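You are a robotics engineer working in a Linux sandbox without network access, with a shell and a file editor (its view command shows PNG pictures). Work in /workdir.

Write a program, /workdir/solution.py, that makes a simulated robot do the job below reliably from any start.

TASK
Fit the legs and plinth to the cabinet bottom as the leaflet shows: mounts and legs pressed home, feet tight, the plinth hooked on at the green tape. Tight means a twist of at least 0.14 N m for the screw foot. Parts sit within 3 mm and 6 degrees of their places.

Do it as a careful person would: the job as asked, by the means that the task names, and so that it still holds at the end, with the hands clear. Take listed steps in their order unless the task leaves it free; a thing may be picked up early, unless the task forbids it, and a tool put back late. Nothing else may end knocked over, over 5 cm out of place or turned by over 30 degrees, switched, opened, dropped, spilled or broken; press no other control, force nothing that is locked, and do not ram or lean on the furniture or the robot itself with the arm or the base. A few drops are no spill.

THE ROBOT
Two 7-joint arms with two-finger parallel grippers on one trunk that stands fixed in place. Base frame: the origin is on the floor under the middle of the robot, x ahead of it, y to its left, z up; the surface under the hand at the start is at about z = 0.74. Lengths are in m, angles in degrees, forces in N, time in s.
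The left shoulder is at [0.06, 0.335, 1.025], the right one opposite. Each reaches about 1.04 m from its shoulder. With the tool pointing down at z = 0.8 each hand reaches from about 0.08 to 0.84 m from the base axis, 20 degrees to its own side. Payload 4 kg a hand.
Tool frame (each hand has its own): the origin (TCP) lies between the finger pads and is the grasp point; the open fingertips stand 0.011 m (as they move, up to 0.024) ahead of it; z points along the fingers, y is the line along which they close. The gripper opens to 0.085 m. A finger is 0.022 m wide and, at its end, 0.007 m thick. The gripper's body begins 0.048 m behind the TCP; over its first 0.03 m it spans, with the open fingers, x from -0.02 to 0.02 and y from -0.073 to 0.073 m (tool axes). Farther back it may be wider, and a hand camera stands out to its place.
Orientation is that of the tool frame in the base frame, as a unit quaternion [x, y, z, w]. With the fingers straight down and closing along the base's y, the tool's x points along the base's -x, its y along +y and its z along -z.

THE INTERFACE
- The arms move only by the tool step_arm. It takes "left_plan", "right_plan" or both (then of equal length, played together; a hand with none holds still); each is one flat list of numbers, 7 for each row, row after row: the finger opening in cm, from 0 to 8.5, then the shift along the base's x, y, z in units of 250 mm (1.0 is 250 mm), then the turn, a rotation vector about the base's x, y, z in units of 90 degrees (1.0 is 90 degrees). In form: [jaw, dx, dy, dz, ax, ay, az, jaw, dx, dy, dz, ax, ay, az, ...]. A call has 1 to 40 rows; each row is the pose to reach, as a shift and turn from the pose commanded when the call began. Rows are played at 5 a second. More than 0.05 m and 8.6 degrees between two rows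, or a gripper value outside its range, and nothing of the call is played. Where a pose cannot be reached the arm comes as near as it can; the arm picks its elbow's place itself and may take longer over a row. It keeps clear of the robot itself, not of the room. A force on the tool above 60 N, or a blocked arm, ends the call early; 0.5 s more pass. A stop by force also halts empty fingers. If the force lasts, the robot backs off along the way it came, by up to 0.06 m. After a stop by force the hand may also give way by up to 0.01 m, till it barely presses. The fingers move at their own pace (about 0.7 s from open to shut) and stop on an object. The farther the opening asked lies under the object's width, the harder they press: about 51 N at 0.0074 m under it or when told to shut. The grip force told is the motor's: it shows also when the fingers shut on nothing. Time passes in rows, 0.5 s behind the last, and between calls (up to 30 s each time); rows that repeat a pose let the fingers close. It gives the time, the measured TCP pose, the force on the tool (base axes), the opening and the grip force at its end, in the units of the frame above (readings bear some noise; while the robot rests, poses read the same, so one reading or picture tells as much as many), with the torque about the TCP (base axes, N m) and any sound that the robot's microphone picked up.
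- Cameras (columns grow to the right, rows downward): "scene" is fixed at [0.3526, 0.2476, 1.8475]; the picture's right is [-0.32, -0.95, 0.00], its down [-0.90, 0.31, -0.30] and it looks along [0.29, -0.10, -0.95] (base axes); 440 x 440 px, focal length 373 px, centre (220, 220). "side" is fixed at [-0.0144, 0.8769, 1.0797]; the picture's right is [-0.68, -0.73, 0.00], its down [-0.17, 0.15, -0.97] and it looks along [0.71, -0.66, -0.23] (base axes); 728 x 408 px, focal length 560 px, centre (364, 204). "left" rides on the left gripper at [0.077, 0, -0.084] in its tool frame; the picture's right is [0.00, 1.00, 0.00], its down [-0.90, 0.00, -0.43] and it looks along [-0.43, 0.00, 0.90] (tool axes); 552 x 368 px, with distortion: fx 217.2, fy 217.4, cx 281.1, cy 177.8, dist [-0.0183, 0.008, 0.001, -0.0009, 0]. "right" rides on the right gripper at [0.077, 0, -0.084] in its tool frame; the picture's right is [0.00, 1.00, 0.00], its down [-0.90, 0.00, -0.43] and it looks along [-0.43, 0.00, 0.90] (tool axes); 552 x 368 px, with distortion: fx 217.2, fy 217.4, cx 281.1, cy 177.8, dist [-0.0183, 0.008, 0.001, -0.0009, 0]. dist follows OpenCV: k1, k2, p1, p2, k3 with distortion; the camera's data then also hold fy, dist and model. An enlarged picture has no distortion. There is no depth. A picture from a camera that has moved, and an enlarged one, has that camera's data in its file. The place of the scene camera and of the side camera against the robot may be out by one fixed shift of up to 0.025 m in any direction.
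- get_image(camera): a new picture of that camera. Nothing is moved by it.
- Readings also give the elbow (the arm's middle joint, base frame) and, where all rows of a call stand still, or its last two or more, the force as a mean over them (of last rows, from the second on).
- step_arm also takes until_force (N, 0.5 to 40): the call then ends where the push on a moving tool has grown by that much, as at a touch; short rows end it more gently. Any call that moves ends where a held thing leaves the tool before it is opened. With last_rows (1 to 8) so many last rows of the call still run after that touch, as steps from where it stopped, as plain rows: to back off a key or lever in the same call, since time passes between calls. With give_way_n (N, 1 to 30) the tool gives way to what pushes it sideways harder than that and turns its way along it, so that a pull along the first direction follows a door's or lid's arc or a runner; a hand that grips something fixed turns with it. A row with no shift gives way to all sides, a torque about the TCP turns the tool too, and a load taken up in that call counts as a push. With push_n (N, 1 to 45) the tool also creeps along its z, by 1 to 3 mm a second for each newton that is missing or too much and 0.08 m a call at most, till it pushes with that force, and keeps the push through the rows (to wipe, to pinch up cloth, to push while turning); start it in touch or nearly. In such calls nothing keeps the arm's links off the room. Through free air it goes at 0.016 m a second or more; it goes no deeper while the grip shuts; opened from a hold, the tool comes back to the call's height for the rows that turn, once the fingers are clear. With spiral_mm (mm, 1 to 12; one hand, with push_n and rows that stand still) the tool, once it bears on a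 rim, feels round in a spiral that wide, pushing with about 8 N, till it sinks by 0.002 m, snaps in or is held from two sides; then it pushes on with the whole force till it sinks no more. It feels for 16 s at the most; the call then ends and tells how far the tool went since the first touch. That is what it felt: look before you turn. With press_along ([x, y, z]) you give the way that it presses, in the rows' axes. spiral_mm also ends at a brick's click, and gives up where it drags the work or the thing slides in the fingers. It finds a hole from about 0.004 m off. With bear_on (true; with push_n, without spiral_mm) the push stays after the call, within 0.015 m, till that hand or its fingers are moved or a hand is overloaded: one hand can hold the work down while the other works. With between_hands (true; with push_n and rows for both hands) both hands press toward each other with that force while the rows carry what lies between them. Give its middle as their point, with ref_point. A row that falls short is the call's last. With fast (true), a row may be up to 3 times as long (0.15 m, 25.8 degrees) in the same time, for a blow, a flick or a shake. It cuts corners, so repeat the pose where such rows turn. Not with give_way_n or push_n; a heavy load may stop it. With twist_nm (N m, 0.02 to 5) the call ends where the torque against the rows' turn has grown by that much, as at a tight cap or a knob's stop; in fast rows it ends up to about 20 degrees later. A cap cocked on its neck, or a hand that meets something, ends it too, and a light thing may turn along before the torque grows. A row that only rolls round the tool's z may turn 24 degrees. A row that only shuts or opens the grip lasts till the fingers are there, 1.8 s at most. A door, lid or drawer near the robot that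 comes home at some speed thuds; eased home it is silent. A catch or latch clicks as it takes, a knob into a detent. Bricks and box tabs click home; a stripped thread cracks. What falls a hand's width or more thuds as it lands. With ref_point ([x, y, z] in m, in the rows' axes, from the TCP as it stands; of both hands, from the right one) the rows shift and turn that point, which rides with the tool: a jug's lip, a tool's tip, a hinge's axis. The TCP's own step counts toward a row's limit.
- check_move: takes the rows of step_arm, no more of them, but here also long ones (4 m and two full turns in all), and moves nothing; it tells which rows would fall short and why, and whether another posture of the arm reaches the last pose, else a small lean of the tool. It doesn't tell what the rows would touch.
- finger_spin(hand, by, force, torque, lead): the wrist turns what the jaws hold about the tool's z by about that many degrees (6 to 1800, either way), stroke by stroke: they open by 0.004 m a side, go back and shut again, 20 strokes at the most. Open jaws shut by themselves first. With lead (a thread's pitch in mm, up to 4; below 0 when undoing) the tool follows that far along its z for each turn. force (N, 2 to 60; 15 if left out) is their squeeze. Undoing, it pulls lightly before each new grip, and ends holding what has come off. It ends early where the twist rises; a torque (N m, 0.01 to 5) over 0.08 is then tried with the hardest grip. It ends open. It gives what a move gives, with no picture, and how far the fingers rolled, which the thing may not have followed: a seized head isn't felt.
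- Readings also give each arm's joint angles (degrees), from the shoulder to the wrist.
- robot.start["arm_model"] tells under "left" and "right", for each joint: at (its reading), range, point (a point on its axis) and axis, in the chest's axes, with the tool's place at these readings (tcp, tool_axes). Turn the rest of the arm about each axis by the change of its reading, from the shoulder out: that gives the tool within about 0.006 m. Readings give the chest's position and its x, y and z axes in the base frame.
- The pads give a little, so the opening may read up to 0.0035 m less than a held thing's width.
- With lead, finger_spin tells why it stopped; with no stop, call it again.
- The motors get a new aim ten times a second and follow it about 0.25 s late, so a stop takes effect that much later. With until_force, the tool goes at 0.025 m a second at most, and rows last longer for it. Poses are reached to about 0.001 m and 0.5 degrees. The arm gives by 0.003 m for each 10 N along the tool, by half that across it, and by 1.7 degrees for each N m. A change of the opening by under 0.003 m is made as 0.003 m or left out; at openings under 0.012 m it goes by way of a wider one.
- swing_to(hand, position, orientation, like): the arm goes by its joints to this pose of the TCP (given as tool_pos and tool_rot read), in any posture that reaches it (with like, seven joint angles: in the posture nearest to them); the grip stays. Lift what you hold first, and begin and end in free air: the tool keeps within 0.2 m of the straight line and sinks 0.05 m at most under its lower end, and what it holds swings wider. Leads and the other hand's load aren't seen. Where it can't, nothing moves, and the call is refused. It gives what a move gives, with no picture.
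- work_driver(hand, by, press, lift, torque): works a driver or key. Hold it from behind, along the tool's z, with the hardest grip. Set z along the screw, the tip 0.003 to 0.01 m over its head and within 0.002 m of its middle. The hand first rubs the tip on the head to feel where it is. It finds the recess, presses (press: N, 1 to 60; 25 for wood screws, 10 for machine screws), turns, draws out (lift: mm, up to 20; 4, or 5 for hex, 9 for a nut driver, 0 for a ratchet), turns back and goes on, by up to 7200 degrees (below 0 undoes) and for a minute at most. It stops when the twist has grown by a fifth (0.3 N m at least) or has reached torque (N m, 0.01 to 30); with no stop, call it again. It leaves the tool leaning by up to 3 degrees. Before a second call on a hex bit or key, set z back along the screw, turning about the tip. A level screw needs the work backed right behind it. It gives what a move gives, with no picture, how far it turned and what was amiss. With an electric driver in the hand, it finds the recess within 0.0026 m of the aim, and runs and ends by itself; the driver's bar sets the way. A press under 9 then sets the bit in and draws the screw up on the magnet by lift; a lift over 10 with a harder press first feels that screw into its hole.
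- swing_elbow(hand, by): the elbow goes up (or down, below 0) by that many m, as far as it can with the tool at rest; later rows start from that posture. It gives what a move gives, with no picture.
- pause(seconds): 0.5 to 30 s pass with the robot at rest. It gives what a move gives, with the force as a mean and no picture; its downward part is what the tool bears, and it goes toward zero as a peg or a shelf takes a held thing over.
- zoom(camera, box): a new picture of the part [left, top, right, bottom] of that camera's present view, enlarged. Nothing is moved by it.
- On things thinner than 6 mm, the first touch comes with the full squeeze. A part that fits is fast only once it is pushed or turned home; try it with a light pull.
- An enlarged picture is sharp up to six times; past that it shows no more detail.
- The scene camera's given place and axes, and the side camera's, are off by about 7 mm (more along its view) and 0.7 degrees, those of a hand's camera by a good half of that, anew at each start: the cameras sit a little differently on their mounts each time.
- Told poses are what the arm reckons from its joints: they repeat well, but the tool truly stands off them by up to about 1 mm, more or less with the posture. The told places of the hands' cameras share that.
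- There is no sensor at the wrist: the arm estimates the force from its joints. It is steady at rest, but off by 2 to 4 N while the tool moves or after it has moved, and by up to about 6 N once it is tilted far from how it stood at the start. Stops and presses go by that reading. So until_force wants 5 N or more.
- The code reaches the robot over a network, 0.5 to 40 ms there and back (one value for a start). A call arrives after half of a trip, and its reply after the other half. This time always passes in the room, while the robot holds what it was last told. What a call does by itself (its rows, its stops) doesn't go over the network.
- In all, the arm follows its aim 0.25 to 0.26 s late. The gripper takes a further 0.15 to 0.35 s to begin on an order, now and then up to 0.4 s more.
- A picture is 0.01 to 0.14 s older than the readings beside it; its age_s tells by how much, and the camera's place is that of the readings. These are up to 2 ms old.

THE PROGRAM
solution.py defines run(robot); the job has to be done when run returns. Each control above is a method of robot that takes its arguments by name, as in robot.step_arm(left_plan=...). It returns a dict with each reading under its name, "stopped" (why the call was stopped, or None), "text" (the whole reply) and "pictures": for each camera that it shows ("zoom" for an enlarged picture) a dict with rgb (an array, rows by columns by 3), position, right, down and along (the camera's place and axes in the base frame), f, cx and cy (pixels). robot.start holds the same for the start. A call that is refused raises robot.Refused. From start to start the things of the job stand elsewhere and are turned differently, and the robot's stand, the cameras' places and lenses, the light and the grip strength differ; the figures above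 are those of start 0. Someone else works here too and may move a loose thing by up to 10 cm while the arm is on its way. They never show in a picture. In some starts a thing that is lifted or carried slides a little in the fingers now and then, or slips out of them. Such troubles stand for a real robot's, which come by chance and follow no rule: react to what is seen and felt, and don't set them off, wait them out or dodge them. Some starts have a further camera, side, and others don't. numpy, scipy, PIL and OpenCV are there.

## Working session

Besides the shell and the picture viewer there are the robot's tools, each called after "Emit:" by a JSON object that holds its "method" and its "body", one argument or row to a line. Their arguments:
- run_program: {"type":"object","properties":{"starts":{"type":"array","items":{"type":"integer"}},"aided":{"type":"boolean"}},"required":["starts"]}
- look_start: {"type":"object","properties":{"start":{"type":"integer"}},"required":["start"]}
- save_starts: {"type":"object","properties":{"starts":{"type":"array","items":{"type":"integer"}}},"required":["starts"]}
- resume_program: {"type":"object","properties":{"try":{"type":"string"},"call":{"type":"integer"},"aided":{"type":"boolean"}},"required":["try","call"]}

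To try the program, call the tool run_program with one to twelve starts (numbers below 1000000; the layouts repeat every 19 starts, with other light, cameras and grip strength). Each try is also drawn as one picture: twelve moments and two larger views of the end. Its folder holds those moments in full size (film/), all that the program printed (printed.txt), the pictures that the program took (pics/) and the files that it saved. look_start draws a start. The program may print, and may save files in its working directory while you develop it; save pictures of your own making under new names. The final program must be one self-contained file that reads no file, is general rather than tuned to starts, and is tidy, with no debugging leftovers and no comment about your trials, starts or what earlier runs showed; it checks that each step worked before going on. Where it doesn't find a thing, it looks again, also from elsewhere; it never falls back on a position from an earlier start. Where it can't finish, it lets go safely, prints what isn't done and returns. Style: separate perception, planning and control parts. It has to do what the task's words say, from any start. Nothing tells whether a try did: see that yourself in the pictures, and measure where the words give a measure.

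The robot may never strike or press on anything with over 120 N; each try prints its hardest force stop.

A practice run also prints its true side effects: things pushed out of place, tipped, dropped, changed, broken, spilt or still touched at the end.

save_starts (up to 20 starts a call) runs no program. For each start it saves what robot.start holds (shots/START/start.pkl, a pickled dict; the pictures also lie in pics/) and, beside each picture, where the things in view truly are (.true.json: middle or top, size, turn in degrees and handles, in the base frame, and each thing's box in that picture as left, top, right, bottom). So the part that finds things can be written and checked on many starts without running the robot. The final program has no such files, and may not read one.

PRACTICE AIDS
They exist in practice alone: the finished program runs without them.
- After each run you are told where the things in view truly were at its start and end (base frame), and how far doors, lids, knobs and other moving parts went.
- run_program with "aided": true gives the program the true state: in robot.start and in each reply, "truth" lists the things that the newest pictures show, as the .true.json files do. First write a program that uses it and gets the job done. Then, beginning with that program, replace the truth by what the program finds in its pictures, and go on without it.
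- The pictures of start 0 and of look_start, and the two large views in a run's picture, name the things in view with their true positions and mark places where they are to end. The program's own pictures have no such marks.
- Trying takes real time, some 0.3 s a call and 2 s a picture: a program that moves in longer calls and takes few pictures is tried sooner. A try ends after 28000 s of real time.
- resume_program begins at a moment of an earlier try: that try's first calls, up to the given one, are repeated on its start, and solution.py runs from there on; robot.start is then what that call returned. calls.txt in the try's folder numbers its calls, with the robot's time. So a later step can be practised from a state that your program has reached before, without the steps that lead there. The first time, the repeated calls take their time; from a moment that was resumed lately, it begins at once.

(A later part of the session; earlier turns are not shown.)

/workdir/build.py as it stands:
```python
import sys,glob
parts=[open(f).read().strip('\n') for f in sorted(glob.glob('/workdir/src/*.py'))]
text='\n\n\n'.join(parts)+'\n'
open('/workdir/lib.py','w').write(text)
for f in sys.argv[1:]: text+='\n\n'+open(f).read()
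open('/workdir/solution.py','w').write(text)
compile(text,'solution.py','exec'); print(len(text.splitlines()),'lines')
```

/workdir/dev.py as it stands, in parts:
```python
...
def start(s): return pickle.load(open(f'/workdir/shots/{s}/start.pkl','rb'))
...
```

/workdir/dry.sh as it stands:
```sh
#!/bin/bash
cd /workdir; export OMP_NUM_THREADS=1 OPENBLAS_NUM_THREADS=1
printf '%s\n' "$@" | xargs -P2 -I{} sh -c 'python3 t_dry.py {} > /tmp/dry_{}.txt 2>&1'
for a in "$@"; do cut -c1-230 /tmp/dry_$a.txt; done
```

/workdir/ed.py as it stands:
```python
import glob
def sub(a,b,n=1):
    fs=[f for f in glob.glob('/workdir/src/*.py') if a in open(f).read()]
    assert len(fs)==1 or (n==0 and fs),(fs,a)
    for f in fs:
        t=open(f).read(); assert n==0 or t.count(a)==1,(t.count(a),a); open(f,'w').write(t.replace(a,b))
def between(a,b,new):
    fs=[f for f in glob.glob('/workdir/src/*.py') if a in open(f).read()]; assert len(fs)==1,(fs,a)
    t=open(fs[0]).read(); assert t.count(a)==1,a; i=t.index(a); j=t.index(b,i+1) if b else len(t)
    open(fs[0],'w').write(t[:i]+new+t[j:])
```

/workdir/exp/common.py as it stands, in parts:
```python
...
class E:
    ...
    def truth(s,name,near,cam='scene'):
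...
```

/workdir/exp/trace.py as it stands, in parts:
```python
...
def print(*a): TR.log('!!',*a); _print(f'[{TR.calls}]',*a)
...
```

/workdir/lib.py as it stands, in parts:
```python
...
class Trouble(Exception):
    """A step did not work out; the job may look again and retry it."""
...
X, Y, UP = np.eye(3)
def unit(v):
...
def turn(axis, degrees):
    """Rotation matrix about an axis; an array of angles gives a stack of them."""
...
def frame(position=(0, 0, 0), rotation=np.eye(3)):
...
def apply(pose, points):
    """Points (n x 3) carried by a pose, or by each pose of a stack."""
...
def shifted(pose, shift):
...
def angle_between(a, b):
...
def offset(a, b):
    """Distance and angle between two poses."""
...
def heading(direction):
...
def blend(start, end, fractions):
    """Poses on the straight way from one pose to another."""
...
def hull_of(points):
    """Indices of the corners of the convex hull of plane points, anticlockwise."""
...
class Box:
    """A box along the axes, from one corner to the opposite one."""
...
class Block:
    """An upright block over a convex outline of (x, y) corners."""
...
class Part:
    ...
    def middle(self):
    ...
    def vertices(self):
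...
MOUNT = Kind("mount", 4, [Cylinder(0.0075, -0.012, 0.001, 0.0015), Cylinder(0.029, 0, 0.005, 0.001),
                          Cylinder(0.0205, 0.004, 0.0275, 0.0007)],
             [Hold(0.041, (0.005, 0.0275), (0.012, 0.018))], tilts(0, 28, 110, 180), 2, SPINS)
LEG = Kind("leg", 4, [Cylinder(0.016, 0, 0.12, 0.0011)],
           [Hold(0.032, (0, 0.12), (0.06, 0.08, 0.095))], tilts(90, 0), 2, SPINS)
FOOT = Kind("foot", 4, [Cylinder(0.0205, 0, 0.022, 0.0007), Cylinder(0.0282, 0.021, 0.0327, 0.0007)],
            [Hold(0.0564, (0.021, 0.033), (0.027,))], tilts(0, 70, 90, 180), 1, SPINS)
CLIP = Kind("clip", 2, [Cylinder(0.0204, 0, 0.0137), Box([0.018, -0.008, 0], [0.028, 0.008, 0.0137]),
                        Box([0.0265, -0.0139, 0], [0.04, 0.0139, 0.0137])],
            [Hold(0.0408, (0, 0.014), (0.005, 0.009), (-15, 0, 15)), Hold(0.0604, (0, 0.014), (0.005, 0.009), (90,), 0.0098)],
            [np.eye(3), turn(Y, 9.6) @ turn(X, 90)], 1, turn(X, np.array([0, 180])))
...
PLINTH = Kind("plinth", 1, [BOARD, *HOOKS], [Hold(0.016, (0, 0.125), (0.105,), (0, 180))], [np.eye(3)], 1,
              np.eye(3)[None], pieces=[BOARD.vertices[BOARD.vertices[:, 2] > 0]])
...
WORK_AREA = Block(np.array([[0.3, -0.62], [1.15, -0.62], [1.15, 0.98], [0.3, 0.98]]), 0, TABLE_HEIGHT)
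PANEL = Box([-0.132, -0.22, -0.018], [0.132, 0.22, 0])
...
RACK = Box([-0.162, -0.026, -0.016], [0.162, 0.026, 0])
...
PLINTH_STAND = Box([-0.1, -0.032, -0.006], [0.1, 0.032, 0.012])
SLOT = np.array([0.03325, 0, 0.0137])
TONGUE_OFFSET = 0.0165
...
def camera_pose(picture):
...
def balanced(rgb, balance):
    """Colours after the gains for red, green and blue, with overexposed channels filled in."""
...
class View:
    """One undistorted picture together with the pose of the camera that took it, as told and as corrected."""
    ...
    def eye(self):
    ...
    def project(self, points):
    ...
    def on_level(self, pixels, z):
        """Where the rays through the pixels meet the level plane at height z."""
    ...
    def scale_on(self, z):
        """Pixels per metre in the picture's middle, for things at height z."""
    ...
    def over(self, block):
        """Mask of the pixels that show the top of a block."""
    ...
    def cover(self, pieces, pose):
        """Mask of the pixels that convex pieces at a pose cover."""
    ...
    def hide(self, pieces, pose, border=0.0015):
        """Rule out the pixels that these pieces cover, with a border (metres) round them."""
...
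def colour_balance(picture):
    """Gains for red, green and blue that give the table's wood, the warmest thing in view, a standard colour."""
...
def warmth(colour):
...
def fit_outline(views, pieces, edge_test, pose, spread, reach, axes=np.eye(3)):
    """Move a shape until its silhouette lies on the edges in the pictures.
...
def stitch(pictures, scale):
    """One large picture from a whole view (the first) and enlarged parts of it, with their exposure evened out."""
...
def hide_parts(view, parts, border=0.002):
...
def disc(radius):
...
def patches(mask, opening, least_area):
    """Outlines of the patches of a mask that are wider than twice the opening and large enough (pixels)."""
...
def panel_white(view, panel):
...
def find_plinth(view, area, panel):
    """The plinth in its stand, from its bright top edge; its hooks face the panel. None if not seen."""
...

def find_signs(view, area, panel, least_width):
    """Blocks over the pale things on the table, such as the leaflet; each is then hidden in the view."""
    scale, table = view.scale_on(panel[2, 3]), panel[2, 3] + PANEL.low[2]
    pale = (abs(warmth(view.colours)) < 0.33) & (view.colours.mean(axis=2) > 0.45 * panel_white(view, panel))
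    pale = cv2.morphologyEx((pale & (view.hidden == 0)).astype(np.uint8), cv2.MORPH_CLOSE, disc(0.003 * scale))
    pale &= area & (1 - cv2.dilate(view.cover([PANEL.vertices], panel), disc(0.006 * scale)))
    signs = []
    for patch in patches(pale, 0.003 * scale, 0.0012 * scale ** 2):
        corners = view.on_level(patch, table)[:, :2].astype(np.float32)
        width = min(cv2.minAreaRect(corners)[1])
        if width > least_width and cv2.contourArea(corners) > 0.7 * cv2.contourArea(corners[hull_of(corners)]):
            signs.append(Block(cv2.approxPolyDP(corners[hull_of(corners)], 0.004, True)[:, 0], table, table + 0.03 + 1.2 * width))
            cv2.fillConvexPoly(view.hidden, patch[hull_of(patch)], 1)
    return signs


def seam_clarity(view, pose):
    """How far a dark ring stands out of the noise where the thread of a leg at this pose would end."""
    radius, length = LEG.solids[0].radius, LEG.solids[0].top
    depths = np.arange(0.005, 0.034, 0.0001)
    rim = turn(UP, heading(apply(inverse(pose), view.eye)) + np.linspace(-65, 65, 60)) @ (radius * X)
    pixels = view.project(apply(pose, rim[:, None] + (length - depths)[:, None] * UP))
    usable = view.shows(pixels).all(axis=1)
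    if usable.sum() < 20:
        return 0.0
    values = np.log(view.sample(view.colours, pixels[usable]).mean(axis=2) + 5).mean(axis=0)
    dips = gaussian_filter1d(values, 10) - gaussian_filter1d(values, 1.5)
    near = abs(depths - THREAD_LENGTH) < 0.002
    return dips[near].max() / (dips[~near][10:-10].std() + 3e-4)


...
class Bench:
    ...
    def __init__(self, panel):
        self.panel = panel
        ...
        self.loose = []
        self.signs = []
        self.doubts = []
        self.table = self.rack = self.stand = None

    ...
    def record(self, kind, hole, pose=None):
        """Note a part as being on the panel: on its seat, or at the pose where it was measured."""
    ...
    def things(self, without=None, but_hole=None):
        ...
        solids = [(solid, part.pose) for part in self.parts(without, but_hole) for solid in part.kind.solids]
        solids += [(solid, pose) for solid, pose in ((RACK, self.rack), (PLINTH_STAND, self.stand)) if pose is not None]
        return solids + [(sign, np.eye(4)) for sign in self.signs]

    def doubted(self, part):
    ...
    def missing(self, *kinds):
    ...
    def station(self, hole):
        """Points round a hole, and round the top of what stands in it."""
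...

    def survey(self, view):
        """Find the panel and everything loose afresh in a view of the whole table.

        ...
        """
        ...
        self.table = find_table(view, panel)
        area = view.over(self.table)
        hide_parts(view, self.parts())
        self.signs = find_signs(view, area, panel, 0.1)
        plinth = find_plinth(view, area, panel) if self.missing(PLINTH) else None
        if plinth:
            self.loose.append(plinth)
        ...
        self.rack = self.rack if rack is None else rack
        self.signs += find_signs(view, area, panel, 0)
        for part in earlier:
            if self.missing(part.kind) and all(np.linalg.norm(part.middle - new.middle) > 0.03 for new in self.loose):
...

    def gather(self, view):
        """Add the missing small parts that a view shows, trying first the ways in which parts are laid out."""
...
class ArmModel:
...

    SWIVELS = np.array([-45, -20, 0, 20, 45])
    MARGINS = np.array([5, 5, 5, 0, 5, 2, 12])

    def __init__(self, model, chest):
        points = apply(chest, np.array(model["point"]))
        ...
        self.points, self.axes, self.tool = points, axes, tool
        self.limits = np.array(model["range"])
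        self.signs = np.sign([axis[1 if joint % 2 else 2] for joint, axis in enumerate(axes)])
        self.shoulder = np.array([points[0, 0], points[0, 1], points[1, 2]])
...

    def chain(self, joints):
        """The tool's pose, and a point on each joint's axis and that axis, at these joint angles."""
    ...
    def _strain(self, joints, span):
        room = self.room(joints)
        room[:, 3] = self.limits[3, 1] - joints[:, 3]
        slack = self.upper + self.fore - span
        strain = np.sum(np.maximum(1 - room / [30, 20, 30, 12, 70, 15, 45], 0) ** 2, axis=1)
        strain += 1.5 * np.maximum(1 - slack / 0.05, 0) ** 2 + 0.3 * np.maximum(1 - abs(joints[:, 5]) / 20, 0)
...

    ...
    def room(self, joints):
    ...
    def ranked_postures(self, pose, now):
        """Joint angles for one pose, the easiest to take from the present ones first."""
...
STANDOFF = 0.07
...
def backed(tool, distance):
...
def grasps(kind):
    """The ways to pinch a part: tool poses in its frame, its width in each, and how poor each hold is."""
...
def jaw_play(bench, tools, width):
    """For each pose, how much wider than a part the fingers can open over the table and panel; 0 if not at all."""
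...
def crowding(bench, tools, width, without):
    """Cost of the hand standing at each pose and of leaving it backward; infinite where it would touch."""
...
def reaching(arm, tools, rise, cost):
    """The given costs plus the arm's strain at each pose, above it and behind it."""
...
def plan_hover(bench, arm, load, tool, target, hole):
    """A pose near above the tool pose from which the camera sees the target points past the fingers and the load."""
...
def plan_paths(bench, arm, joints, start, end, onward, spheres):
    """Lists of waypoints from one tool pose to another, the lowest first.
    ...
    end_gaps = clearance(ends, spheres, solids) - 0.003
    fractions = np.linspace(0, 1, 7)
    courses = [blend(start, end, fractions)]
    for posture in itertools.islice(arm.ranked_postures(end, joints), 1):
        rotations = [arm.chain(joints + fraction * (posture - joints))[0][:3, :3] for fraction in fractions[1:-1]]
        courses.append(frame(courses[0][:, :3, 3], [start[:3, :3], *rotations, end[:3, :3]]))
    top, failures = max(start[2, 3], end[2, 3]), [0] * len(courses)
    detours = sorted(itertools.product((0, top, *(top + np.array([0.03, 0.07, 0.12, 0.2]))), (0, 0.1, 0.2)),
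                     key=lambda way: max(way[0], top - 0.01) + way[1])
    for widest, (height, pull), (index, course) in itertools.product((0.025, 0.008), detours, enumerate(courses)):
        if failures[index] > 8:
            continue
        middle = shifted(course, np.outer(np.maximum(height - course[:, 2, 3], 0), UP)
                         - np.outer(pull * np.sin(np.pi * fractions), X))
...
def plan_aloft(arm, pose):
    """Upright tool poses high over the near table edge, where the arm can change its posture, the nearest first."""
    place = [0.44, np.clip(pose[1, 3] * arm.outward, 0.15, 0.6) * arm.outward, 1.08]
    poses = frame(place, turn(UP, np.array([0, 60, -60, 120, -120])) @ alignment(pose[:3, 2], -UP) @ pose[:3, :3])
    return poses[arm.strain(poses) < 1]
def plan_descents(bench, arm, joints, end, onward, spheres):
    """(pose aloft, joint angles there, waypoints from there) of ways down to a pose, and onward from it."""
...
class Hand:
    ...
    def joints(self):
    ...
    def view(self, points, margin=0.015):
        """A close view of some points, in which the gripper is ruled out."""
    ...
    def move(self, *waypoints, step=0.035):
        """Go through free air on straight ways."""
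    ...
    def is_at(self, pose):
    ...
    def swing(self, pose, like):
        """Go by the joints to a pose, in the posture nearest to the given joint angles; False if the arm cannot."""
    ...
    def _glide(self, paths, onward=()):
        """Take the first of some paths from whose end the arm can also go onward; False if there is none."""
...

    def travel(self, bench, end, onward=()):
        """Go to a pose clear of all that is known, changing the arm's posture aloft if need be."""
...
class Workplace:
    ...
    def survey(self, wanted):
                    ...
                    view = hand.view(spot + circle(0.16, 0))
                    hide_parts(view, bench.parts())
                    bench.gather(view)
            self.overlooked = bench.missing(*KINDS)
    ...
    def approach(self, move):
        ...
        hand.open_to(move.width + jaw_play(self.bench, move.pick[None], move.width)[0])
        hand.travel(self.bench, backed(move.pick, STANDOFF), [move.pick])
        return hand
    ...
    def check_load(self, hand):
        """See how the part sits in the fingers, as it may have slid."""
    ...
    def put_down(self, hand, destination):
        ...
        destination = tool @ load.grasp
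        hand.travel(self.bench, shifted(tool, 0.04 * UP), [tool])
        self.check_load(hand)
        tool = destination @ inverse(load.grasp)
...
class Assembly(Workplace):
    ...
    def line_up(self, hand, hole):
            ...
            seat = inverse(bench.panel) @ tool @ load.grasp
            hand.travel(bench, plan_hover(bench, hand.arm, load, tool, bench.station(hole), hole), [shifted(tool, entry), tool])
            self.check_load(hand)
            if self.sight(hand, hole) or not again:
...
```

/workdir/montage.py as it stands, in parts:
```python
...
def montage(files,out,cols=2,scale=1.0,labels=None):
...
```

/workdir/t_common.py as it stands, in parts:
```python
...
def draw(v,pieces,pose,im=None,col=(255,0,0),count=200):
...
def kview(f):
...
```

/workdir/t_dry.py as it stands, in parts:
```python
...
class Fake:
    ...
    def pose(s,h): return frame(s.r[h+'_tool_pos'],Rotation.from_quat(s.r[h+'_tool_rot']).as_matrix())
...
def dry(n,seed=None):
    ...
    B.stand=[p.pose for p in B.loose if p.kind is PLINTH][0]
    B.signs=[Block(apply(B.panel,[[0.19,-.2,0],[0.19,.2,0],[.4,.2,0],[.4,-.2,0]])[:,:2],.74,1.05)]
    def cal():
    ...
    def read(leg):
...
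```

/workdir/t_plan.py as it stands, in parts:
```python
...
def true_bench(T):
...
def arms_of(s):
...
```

```bash
cd /workdir && cat > e.py <<'E'
from ed import *
sub('''    MARGINS = np.array([5, 5, 5, 0, 5, 2, 12])
''','''    MARGINS = np.array([5, 5, 5, 0, 5, 2, 12])
    ELBOW_UP = np.array([[-180, 180], [-2, 110], [-100, 100], *[[-180, 180]] * 4])
''')
sub('''        self.limits = np.array(model["range"])
''','''        self.limits = np.clip(model["range"], self.ELBOW_UP[:, :1], self.ELBOW_UP[:, 1:])
''')
sub('''        room[:, 3] = self.limits[3, 1] - joints[:, 3]
        slack = self.upper + self.fore - span
        strain = np.sum(np.maximum(1 - room / [30, 20, 30, 12, 70, 15, 45], 0) ** 2, axis=1)''','''        room[:, 3] = self.limits[3, 1] - joints[:, 3]
        slack = self.upper + self.fore - span
        strain = np.sum(np.maximum(1 - room / [30, 15, 30, 12, 70, 15, 45], 0) ** 2, axis=1)''')
between('''    fractions = np.linspace(0, 1, 7)
''','''        middle = shifted(course''','''    fractions = np.linspace(0, 1, 7)
    courses = [blend(start, end, fractions)]
    for posture in itertools.islice(arm.ranked_postures(end, joints), 1):
        arc = np.array([start, *(arm.chain(joints + share * (posture - joints))[0] for share in fractions[1:-1]), end])
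        arc[:, 2, 3] = courses[0][:, 2, 3]
        courses.insert(0 if offset(start, end)[0] > 0.4 else 1, arc)
    low, failures = min(start[2, 3], end[2, 3]), [0] * len(courses)
    detours = sorted(itertools.product((0, 0.04, 0.08, 0.12, 0.16, 0.22, 0.3), (0, 0.1, 0.2)), key=sum)
    for widest, (rise, pull), (index, course) in itertools.product((0.025, 0.008), detours, enumerate(courses)):
        if failures[index] > 12:
            continue
''')
sub('''np.maximum(height - course[:, 2, 3], 0)''','''np.maximum(low + rise - course[:, 2, 3], 0)''')
sub('''    place = [0.44, np.clip(pose[1, 3] * arm.outward, 0.15, 0.6) * arm.outward, 1.08]
''','''    place = arm.shoulder + turn(UP, np.clip(heading(pose[:3, 3] - arm.shoulder), -40, 40)) @ [0.48, 0, 0.055]
''')
between('''    def travel(self, bench, end, onward=()):''',None,'''    def rise(self, bench):
        """Go aloft, where the arm can swing; False if there is no way."""
        return any(self._glide(plan_paths(bench, self.arm, self.joints, self.pose, aloft, (), self.spheres()))
                   for aloft in plan_aloft(self.arm, self.pose))

    def travel(self, bench, end, onward=()):
        """Go to a pose clear of all that is known, changing the arm's posture aloft if need be."""
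        arm, spheres = self.arm, self.spheres()
        if self._glide(plan_paths(bench, arm, self.joints, self.pose, end, onward, spheres), onward):
            return
        descents = list(itertools.islice(plan_descents(bench, arm, self.joints, end, onward, spheres), 3))
        if descents and (self.is_at(self.home) or self.rise(bench)):
            for aloft, posture, path in descents:
                if self.swing(aloft, posture) and self._glide([path], onward):
                    return
        raise Trouble(f"the {self.name} hand finds no way")

    def park(self, bench=None):
        """Get out of the scene camera's view and the other hand's way."""
        if self.is_at(self.home):
            return
        if not ((bench is None or self.rise(bench)) and self.swing(self.home, next(self.arm.ranked_postures(self.home, np.zeros(7))))):
            raise Trouble(f"the {self.name} hand finds no way aside")
''')
sub('''hand.travel(self.bench, backed(move.pick, STANDOFF), [move.pick])''','''hand.travel(self.bench, backed(move.pick, STANDOFF), [move.pick, shifted(move.pick, 0.05 * UP)])''')
sub('''shifted(tool, 0.04 * UP), [tool])
        self.check_load(hand)''','''shifted(tool, 0.04 * UP), [tool, backed(tool, STANDOFF)])
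        self.check_load(hand)''')
sub('''            hand.travel(bench, plan_hover(bench, hand.arm, load, tool, bench.station(hole), hole), [shifted(tool, entry), tool])
''','''            hover = plan_hover(bench, hand.arm, load, tool, bench.station(hole), hole)
            hand.travel(bench, hover, [shifted(tool, entry + 0.025 * UP), tool, backed(tool, STANDOFF)])
''')
E
python3 e.py && python3 build.py && V=1 ./dry.sh 0 1 6 13 15 18
```

```text
2087 lines
0 cpu 28 rows 3879 swings 25 regrasps 3 room 10 elbow 1.11 short 0
1 cpu 28 rows 1440 swings 14 regrasps 2 room 14 elbow 1.06 short 0
   clip0: there is no way to take the clip to its place ['put_on', 'fetch', 'plan_move'][array([0.88, 0.01, 0.75])]
   Not done: clip at the near hole at the tape; foot at the far
6 cpu 20 rows 3673 swings 23 regrasps 0 room 5 elbow 1.05 short 0
13 cpu 23 rows 3821 swings 28 regrasps 2 room 7 elbow 1.06 short 0
15 cpu 25 rows 3890 swings 24 regrasps 3 room 14 elbow 1.13 short 0
18 cpu 5 rows 492 swings 7 regrasps 0 room 14 elbow 1.21 short 0
   mount2: there is no way to take the mount to its place ['put_on', 'fetch', 'plan_move'][array([0.96, 0.38, 0.76])]
   Not done: mount at the near hole away from the tape; leg at 
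```

```bash
cd /workdir && python3 montage.py view/a.jpg 2 0.85 $(ls runs/015_start18/v*survey.jpg | head -2 | tail -1) $(ls runs/015_start1/v*survey.jpg | head -1); cat > t_dbg.py <<'E'
from t_plan import *
for s,kind,c in ((1,CLIP,[.88,.01,.75]),(18,MOUNT,[.96,.38,.76])):
    B=true_bench(truth(s)); arms=arms_of(s); p=min((p for p in B.loose if p.kind is kind),key=lambda p:np.linalg.norm(p.middle-c))
    print(s,B.panel[:3,3],p.middle,heading(p.pose[:3,0]),angle_between(p.pose[:3,2],UP),heading(p.pose[:3,2]))
    B.loose=[q for q in B.loose if q is p or q.kind in ((FOOT,PLINTH) if s==1 else (LEG,FOOT,CLIP,PLINTH))]
    own,widths,poor=grasps(kind); tools=(p.pose@kind.symmetries@own[:,None]).reshape(-1,4,4); W=np.repeat(widths,len(kind.symmetries))
    for w in np.unique(W):
        T=tools[W==w]; cr=crowding(B,T,w,p)
        for a in arms:
            st=[a.strain(x) for x in (T,shifted(T,.06*UP),backed(T,.07))]; ok=np.isfinite(cr)
            print(w,'free',ok.sum(),'reach',[(np.isfinite(x)).sum() for x in st],'both',[(ok&np.isfinite(x)).sum() for x in st],np.min(cr+np.max(st,0)))
            for i in np.argsort(cr+np.max(st,0))[:2]: print('    lean %.0f az %.0f'%(angle_between(T[i,:3,2],-UP),heading(T[i,:3,2])),cr[i],[x[i] for x in st])
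E
python3 t_dbg.py; python3 -c "
import pickle,glob
for r in ('015_start18','015_start1','015_start9','015_start13'):
  f=sorted(glob.glob('/workdir/runs/'+r+'/state*'))
  if f: s=pickle.load(open(f[1],'rb')); print(r,s['panel'][:3,3].round(2),[(c.round(2).tolist(),round(t,2)) for c,t in s['signs']])
"
```

```text
1 [0.67 0.31 0.76] [0.88 0.01 0.75] -112.0 0.0 0.0
0.0408 free 50 reach [np.int64(0), np.int64(0), np.int64(0)] both [np.int64(0), np.int64(0), np.int64(0)] inf
    lean 180 az 0 inf [np.float64(inf), np.float64(inf), np.float64(inf)]
    lean 0 az 158 0.0 [np.float64(inf), np.float64(inf), np.float64(inf)]
0.0408 free 50 reach [np.int64(52), np.int64(68), np.int64(88)] both [np.int64(0), np.int64(0), np.int64(1)] inf
    lean 180 az 0 inf [np.float64(inf), np.float64(inf), np.float64(inf)]
    lean 0 az 158 0.0 [np.float64(inf), np.float64(inf), np.float64(inf)]
0.0604 free 24 reach [np.int64(80), np.int64(96), np.int64(96)] both [np.int64(8), np.int64(8), np.int64(8)] 0.6542448233187554
    lean 45 az -22 0.4000000000000002 [np.float64(0.19076499426759705), np.float64(0.19156752531076876), np.float64(0.25424482331875525)]
    lean 45 az -22 0.4000000000000002 [np.float64(0.1910691386920797), np.float64(0.19132564937547), np.float64(0.2547931527743223)]
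0.0604 free 24 reach [np.int64(32), np.int64(48), np.int64(60)] both [np.int64(0), np.int64(0), np.int64(2)] inf
    lean 180 az 0 inf [np.float64(inf), np.float64(inf), np.float64(inf)]
    lean 0 az 158 0.0 [np.float64(inf), np.float64(inf), np.float64(inf)]
18 [0.64 0.17 0.76] [0.96 0.38 0.76] 46.99999999999999 0.0 0.0
0.041 free 408 reach [np.int64(34), np.int64(36), np.int64(52)] both [np.int64(16), np.int64(16), np.int64(31)] 0.4668939162796557
    lean 45 az -13 0.4 [np.float64(0.014859133618673205), np.float64(0.014855535499799797), np.float64(0.06689391627965571)]
    lean 45 az -13 0.4000000000000002 [np.float64(0.0475413869841696), np.float64(0.04747206163906033), np.float64(0.06697061760394855)]
0.041 free 408 reach [np.int64(0), np.int64(0), np.int64(0)] both [np.int64(0), np.int64(0), np.int64(0)] inf
    lean 75 az 47 inf [np.float64(inf), np.float64(inf), np.float64(inf)]
    lean 75 az 62 inf [np.float64(inf), np.float64(inf), np.float64(inf)]
015_start18 [0.64 0.17 0.76] [([[1.1399999856948853, 0.3799999952316284], [0.8500000238418579, 0.3100000023841858], [0.8600000143051147, -0.10000000149011612], [0.8700000047683716, -0.10999999940395355], [1.1299999952316284, -0.14000000059604645], [1.1399999856948853, 0.2199999988079071]], np.float64(1.11)), ([[0.3499999940395355, -0.0], [0.3400000035762787, -0.07999999821186066], [0.3499999940395355, -0.11999999731779099], [0.3700000047683716, -0.12999999523162842], [0.3799999952316284, -0.11999999731779099], [0.38999998569488525, -0.019999999552965164], [0.3799999952316284, -0.009999999776482582]], np.float64(0.83)), ([[0.4099999964237213, -0.15000000596046448], [0.3700000047683716, -0.15000000596046448], [0.36000001430511475, -0.1599999964237213], [0.38999998569488525, -0.3100000023841858], [0.4300000071525574,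 -0.2800000011920929], [0.41999998688697815, -0.1599999964237213]], np.float64(0.85)), ([[0.41999998688697815, 0.6899999976158142], [0.4000000059604645, 0.5199999809265137], [0.41999998688697815, 0.5199999809265137]], np.float64(0.8)), ([[0.5199999809265137, 0.5400000214576721], [0.5400000214576721, 0.550000011920929], [0.5400000214576721, 0.5600000023841858], [0.5099999904632568, 0.6600000262260437], [0.5, 0.6600000262260437], [0.47999998927116394, 0.6499999761581421], [0.5099999904632568, 0.5400000214576721]], np.float64(0.81)), ([[0.6100000143051147, 0.6800000071525574], [0.5899999737739563, 0.6700000166893005], [0.5799999833106995, 0.5899999737739563], [0.5799999833106995, 0.5600000023841858], [0.6000000238418579, 0.5600000023841858], [0.6200000047683716, 0.6700000166893005]], np.float64(0.8)), ([[0.8500000238418579, 0.5600000023841858], [0.8399999737739563, 0.5699999928474426], [0.75, 0.6100000143051147], [0.7400000095367432, 0.5899999737739563], [0.8399999737739563, 0.5400000214576721]], np.float64(0.81))]
015_start9 [0.67 0.17 0.76] [([[1.1299999952316284, -0.15000000596046448], [1.1399999856948853, 0.3700000047683716], [0.8600000143051147, 0.36000001430511475], [0.8500000238418579, -0.05999999865889549]], np.float64(1.11)), ([[1.0199999809265137, 0.5], [1.0499999523162842, 0.5099999904632568], [1.0399999618530273, 0.6499999761581421], [1.0099999904632568, 0.6700000166893005]], np.float64(0.81))]
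015_start13 [0.61 0.26 0.76] [([[1.0, -0.03999999910593033], [1.0099999904632568, -0.03999999910593033], [1.0700000524520874, 0.5099999904632568], [0.8600000143051147, 0.4699999988079071], [0.8100000023841858, 0.05999999865889549]], np.float64(1.02))]
```

View /workdir/view/a.jpg

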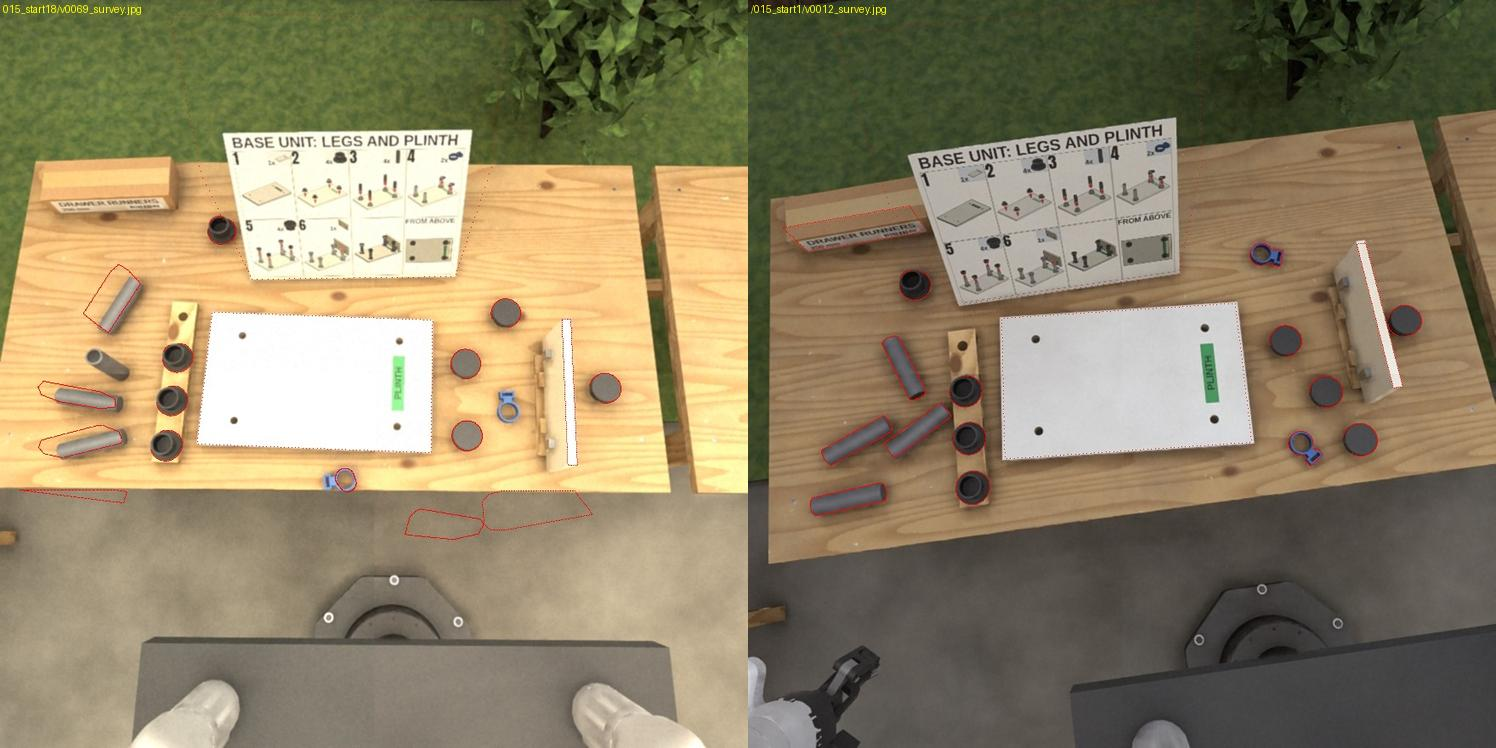

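```bash
cd /workdir && cat > t_dbg.py <<'E'
from t_plan import *
s,kind,c=1,CLIP,[.88,.01,.75]
B=true_bench(truth(s)); arms=arms_of(s); p=min((p for p in B.loose if p.kind is kind),key=lambda p:np.linalg.norm(p.middle-c))
print([ (q.kind.name,q.middle.round(2)) for q in B.loose if q.kind in (FOOT,PLINTH)])
B.loose=[q for q in B.loose if q is p or q.kind in (FOOT,PLINTH)]
for h in range(4): B.record(MOUNT,h); B.record(LEG,h)
own,widths,poor=grasps(kind); tools=(p.pose@own)
rows={}
for T,w in zip(tools,widths):
    lean=angle_between(T[:3,2],-UP)
    if lean>76: continue
    key=(w,round(heading(T[:3,2])) if lean>1 else 0,round(lean))
    r=(jaw_play(B,T[None],w)[0],round(crowding(B,T[None],w,p)[0],1),*[round(reaching(a,T[None],.06,np.zeros(1))[0],1) for a in arms])
    rows[key]=max(rows.get(key,r),r)
for k in sorted(rows):
    if k[2]>=30: print(k[0],k[1:],np.array(rows[k])*[1e3,1,1,1])
E
python3 t_dbg.py
```

```text
[('plinth', array([ 0.69, -0.12,  0.81])), ('foot', array([ 0.5 , -0.08,  0.76])), ('foot', array([ 0.59, -0.04,  0.76])), ('foot', array([0.69, 0.01, 0.76])), ('foot', array([ 0.7 , -0.21,  0.76]))]
0.0408 (-127, 30) [16.   0.2  inf  inf]
0.0408 (-127, 45) [16.   0.4  inf  inf]
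0.0408 (-127, 60) [ 0. inf inf inf]
0.0408 (-127, 75) [ 0. inf inf inf]
0.0408 (-112, 30) [16.   0.2  inf  inf]
0.0408 (-112, 45) [16.   0.4  inf  inf]
0.0408 (-112, 60) [ 0. inf inf inf]
0.0408 (-112, 75) [ 0. inf inf inf]
0.0408 (-97, 30) [16.   0.2  inf  inf]
0.0408 (-97, 45) [16.   0.4  inf  inf]
0.0408 (-97, 60) [ 0. inf inf inf]
0.0408 (-97, 75) [ 0. inf inf inf]
0.0408 (53, 30) [16.   0.2  inf  inf]
0.0408 (53, 45) [0.  inf inf 0.3]
0.0408 (53, 60) [0.  inf inf 0.2]
0.0408 (53, 75) [0.  inf inf 0.1]
0.0408 (68, 30) [16. inf inf inf]
0.0408 (68, 45) [ 0. inf inf inf]
0.0408 (68, 60) [0.  inf inf 1.3]
0.0408 (68, 75) [ 0. inf inf inf]
0.0408 (83, 30) [16.   0.2  inf  inf]
0.0408 (83, 45) [ 0. inf inf inf]
0.0408 (83, 60) [ 0. inf inf inf]
0.0408 (83, 75) [ 0. inf inf inf]
0.0604 (-22, 30) [16.   0.2  1.3  inf]
0.0604 (-22, 45) [16.   0.5  0.3  inf]
0.0604 (-22, 60) [0.  inf 0.2 1. ]
0.0604 (-22, 75) [0.  inf 0.2 1.1]
0.0604 (158, 30) [16.   0.2  inf  inf]
0.0604 (158, 45) [ 0. inf inf inf]
0.0604 (158, 60) [ 0. inf inf inf]
0.0604 (158, 75) [ 0. inf inf inf]
```

```bash
cd /workdir && python3 - <<'E'
t=open('t_dry.py').read()
i=t.index("    B.signs=["); j=t.index("\n",i)
t=t[:i]+"""    pic=R.start['pictures']['scene']; v=View(stitch([dict(pic,rgb=balanced(pic['rgb'],colour_balance(pic)))],2),camera_pose(pic))
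    B.signs=[s for s in find_signs(v,v.over(Block(np.array([[B.panel[0,3]+.15,-.3],[1.15,-.3],[1.15,.7],[B.panel[0,3]+.15,.7]]),0,.74)),B.panel,.1)]
    if not B.signs: notes.append('no sign')"""+t[j:]
open('t_dry.py','w').write(t)
E
V=1 ./dry.sh $(seq 0 18)
```

```text
0 cpu 39 rows 3893 swings 25 regrasps 3 room 10 elbow 1.11 short 0
1 cpu 38 rows 3841 swings 23 regrasps 2 room 8 elbow 1.06 short 0
2 cpu 24 rows 3778 swings 23 regrasps 1 room 11 elbow 1.03 short 0
3 cpu 20 rows 3694 swings 23 regrasps 1 room 7 elbow 1.05 short 0
4 cpu 29 rows 3995 swings 26 regrasps 3 room 12 elbow 1.05 short 0
5 cpu 29 rows 4019 swings 26 regrasps 3 room 10 elbow 1.08 short 0
6 cpu 18 rows 3677 swings 23 regrasps 0 room 5 elbow 1.05 short 0
7 cpu 36 rows 3902 swings 26 regrasps 2 room 7 elbow 1.11 short 0
8 cpu 39 rows 4008 swings 22 regrasps 4 room 6 elbow 1.03 short 0
9 cpu 42 rows 3217 swings 22 regrasps 2 room 6 elbow 1.03 short 0
   foot2: there is no way to take the foot to its place ['put_on', 'fetch', 'plan_move'][array([ 0.87, -0.13,  0.76])]
   Not done: foot at the near hole away from the tape; plinth
10 cpu 35 rows 3808 swings 22 regrasps 3 room 10 elbow 1.10 short 0
11 cpu 35 rows 3847 swings 27 regrasps 1 room 6 elbow 1.09 short 0
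12 cpu 33 rows 3720 swings 23 regrasps 2 room 7 elbow 1.08 short 0
13 cpu 33 rows 3826 swings 28 regrasps 2 room 7 elbow 1.07 short 0
14 cpu 35 rows 3678 swings 24 regrasps 1 room 14 elbow 1.05 short 0
15 cpu 39 rows 3955 swings 28 regrasps 3 room 13 elbow 1.14 short 0
16 cpu 30 rows 3990 swings 25 regrasps 3 room 9 elbow 1.09 short 0
17 cpu 24 rows 3744 swings 23 regrasps 1 room 13 elbow 1.11 short 0
18 cpu 8 rows 492 swings 7 regrasps 0 room 14 elbow 1.21 short 0
   mount2: there is no way to take the mount to its place ['put_on', 'fetch', 'plan_move'][array([0.96, 0.38, 0.76])]
   Not done: mount at the near hole away from the tape; leg at 
```

```bash
cd /workdir && cat > t_dbg.py <<'E'
from t_plan import *
ims=[]
for s in (9,18,1,13,5,7):
    B=true_bench(truth(s)); pic=start(s)['pictures']['scene']; v=View(stitch([dict(pic,rgb=balanced(pic['rgb'],colour_balance(pic)))],2),camera_pose(pic))
    B.signs=find_signs(v,v.over(Block(np.array([[B.panel[0,3]+.15,-.5],[1.6,-.5],[1.6,.9],[B.panel[0,3]+.15,.9]]),0,.74)),B.panel,.1)
    for g in B.signs:
        c=cv2.approxPolyDP(g.corners.astype(np.float32),0.03,True)[:,0]; c=np.column_stack([c,np.full(len(c),.74)]); c=c[np.argsort(c[:,0])]
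        if len(c)!=4: print(s,c); continue
        a,b=c[:2]; e=unit(b-a); out=[]
        for t in c[2:]:
            base=a if abs((t-a)@e)<abs((t-b)@e) else b
            k=((base-v.eye)@e)/((t-v.eye)@e); out.append(v.eye+k*(t-v.eye))
        print(s,'panel',B.panel[:2,3],'bottom',a[:2],b[:2],'top',*out)
    ims.append(start(s)['pictures'].get('side',start(s)['pictures']['left'])['rgb'])
montage(ims,'view/a.jpg',3,.8)
E
python3 t_dbg.py
```

```text
9 panel [0.67 0.17] bottom [0.82 0.41] [ 0.82 -0.12] top [ 1.16 -0.12  0.85] [1.76 0.41 0.19]
18 panel [0.64 0.17] bottom [0.85 0.33] [ 0.85 -0.1 ] top [1.01 0.33 1.  ] [ 1.01 -0.1   1.01]
1 panel [0.67 0.31] bottom [0.85 0.6 ] [0.86 0.17] top [1.01 0.6  1.  ] [1.03 0.18 0.99]
13 panel [0.61 0.26] bottom [0.8  0.04] [0.85 0.46] top [0.95 0.02 1.  ] [1.   0.44 1.02]
5 panel [0.65 0.12] bottom [ 0.87 -0.16] [0.87 0.26] top [ 1.02 -0.17  1.  ] [1.02 0.26 1.02]
7 panel [0.66 0.16] bottom [ 0.81 -0.03] [0.89 0.39] top [ 0.95 -0.06  1.01] [1.05 0.35 0.98]
```

View /workdir/view/a.jpg

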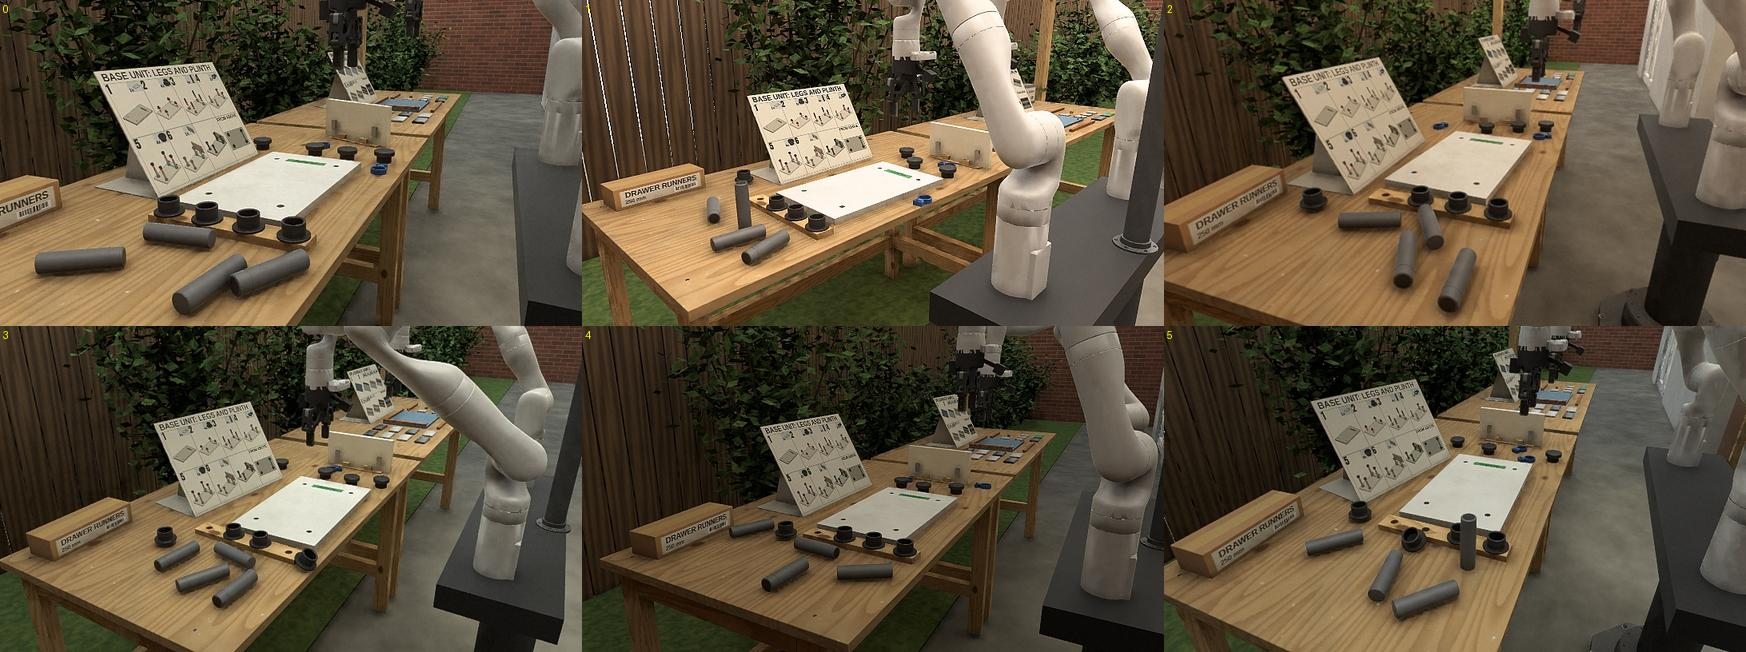

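```bash
cd /workdir && cat > e.py <<'E'
from ed import *
between('''def find_signs(''','''def seam_clarity(''','''def find_leaflet(view, panel):
    """Pose of the leaflet, which leans back on its stand, from the lower edge of its pale face; None if not seen."""
    scale, table = view.scale_on(panel[2, 3]), panel[2, 3] + PANEL.low[2]
    pale = (abs(warmth(view.colours)) < 0.33) & (view.colours.mean(axis=2) > 0.45 * panel_white(view, panel))
    pale = cv2.morphologyEx(pale.astype(np.uint8), cv2.MORPH_CLOSE, disc(0.003 * scale))
    pale &= view.over(WORK_AREA) & (1 - cv2.dilate(view.cover([PANEL.vertices], panel), disc(0.006 * scale)))
    fits = []
    for patch in patches(pale, 0.003 * scale, 0.03 * scale ** 2):
        points = view.on_level(patch, table)[:, :2].astype(np.float32)
        corners = cv2.approxPolyDP(points[hull_of(points)], 0.01, True)[:, 0]
        left, right = max(zip(corners, np.roll(corners, -1, axis=0)), key=lambda edge: edge[0][1] - edge[1][1])
        across = unit(left - right) * LEAFLET.high[1]
        for middle in (left - across, right + across):
            pose = frame([*middle, table], turn(UP, heading(across) - 90) @ turn(Y, LEAFLET_LEAN))
            fits.append(fit_outline([view], [LEAFLET_FACE], bright_edge, pose, [0.01, 0.01, 0, 0, 0, 3], 0.02))
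    best = max(fits, key=lambda fit: fit.support, default=None)
    return best.pose if best and best.support > 0.4 else None


''')
sub('''SLOT = np.array(''','''LEAFLET, LEAFLET_LEAN = Box([0, -0.215, 0], [0.1, 0.215, 0.305]), 30
LEAFLET_FACE = LEAFLET.vertices[LEAFLET.vertices[:, 0] == 0]
SLOT = np.array(''')
sub('''        self.signs = []
''','')
sub('''        self.table = self.rack = self.stand = None''','''        self.table = self.rack = self.stand = self.leaflet = None''')
sub('''        solids += [(solid, pose) for solid, pose in ((RACK, self.rack), (PLINTH_STAND, self.stand)) if pose is not None]
        return solids + [(sign, np.eye(4)) for sign in self.signs]
''','''        fixtures = (RACK, self.rack), (PLINTH_STAND, self.stand), (LEAFLET, self.leaflet)
        return solids + [(solid, pose) for solid, pose in fixtures if pose is not None]
''')
sub('''        area = view.over(self.table)
        hide_parts(view, self.parts())
        self.signs = find_signs(view, area, panel, 0.1)
        plinth = find_plinth(view, area, panel) if self.missing(PLINTH) else None
''','''        self.leaflet = find_leaflet(view, panel) if self.leaflet is None else self.leaflet
        self.hide_known(view)
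        plinth = find_plinth(view, view.over(self.table), panel) if self.missing(PLINTH) else None
''')
sub('''        self.signs += find_signs(view, area, panel, 0)
''','')
sub('''    def survey(self, view):''','''    def hide_known(self, view):
        hide_parts(view, self.parts())
        if self.leaflet is not None:
            view.hide([LEAFLET_FACE], self.leaflet)

    def survey(self, view):''')
sub('''                    hide_parts(view, bench.parts())
                    bench.gather(view)''','''                    bench.hide_known(view)
                    bench.gather(view)''')
E
python3 e.py && python3 build.py && cat > t_dbg.py <<'E'
from t_plan import *
ims=[]
for f in sorted(glob.glob('runs/015*/k00[01]*_survey.pkl')):
    v,d=kview(f); P=d['state']['panel']; v.hidden[:]=0
    L=find_leaflet(v,P)
    if L is None: print(f,None); continue
    fit=fit_outline([v],[LEAFLET_FACE],bright_edge,L,[0.01,0.01,0,0,0,3],0.01)
    # free fit of the corners
    fr=fit_outline([v],[LEAFLET_FACE],bright_edge,L,[0.01,0.01,0.01,0,5,3],0.01)
    print(f,L[:3,3],round(fit.support,2),round(fr.support,2),fr.pose[2,3].round(3),angle_between(fr.pose[:3,2],UP).round(1))
    c=v.project(apply(L,[0,0,.15])).astype(int); ims.append(cv2.getRectSubPix(draw(v,[LEAFLET_FACE],L,count=500),(420,300),(float(c[0]),float(c[1]))))
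montage(ims,'view/a.jpg',4,1)
E
python3 t_dbg.py
```

```text
2094 lines
runs/015_start1/k0012_survey.pkl [0.86 0.39 0.74] 0.81 1.0 0.742 31.2
runs/015_start13/k0012_survey.pkl [0.83 0.25 0.74] 0.71 1.0 0.743 30.9
runs/015_start15/k0012_survey.pkl [0.83 0.06 0.74] 0.81 0.99 0.726 30.8
runs/015_start16/k0012_survey.pkl [0.85 0.13 0.74] 0.86 0.99 0.736 31.5
runs/015_start17/k0012_survey.pkl [0.87 0.07 0.74] 0.72 1.0 0.742 31.2
runs/015_start18/k0012_survey.pkl [0.86 0.11 0.74] 0.53 1.0 0.75 31.4
runs/015_start2/k0012_survey.pkl [0.86 0.24 0.74] 0.79 1.0 0.731 31.5
runs/015_start3/k0012_survey.pkl [0.88 0.18 0.74] 0.83 1.0 0.733 30.7
runs/015_start5/k0012_survey.pkl [0.87 0.05 0.74] 0.81 1.0 0.727 31.0
runs/015_start6/k0012_survey.pkl [0.88 0.33 0.74] 0.82 1.0 0.746 30.5
runs/015_start7/k0012_survey.pkl [0.84 0.17 0.74] 0.83 1.0 0.727 30.8
runs/015_start9/k0012_survey.pkl [0.88 0.16 0.74] 0.8 0.99 0.733 31.1
```

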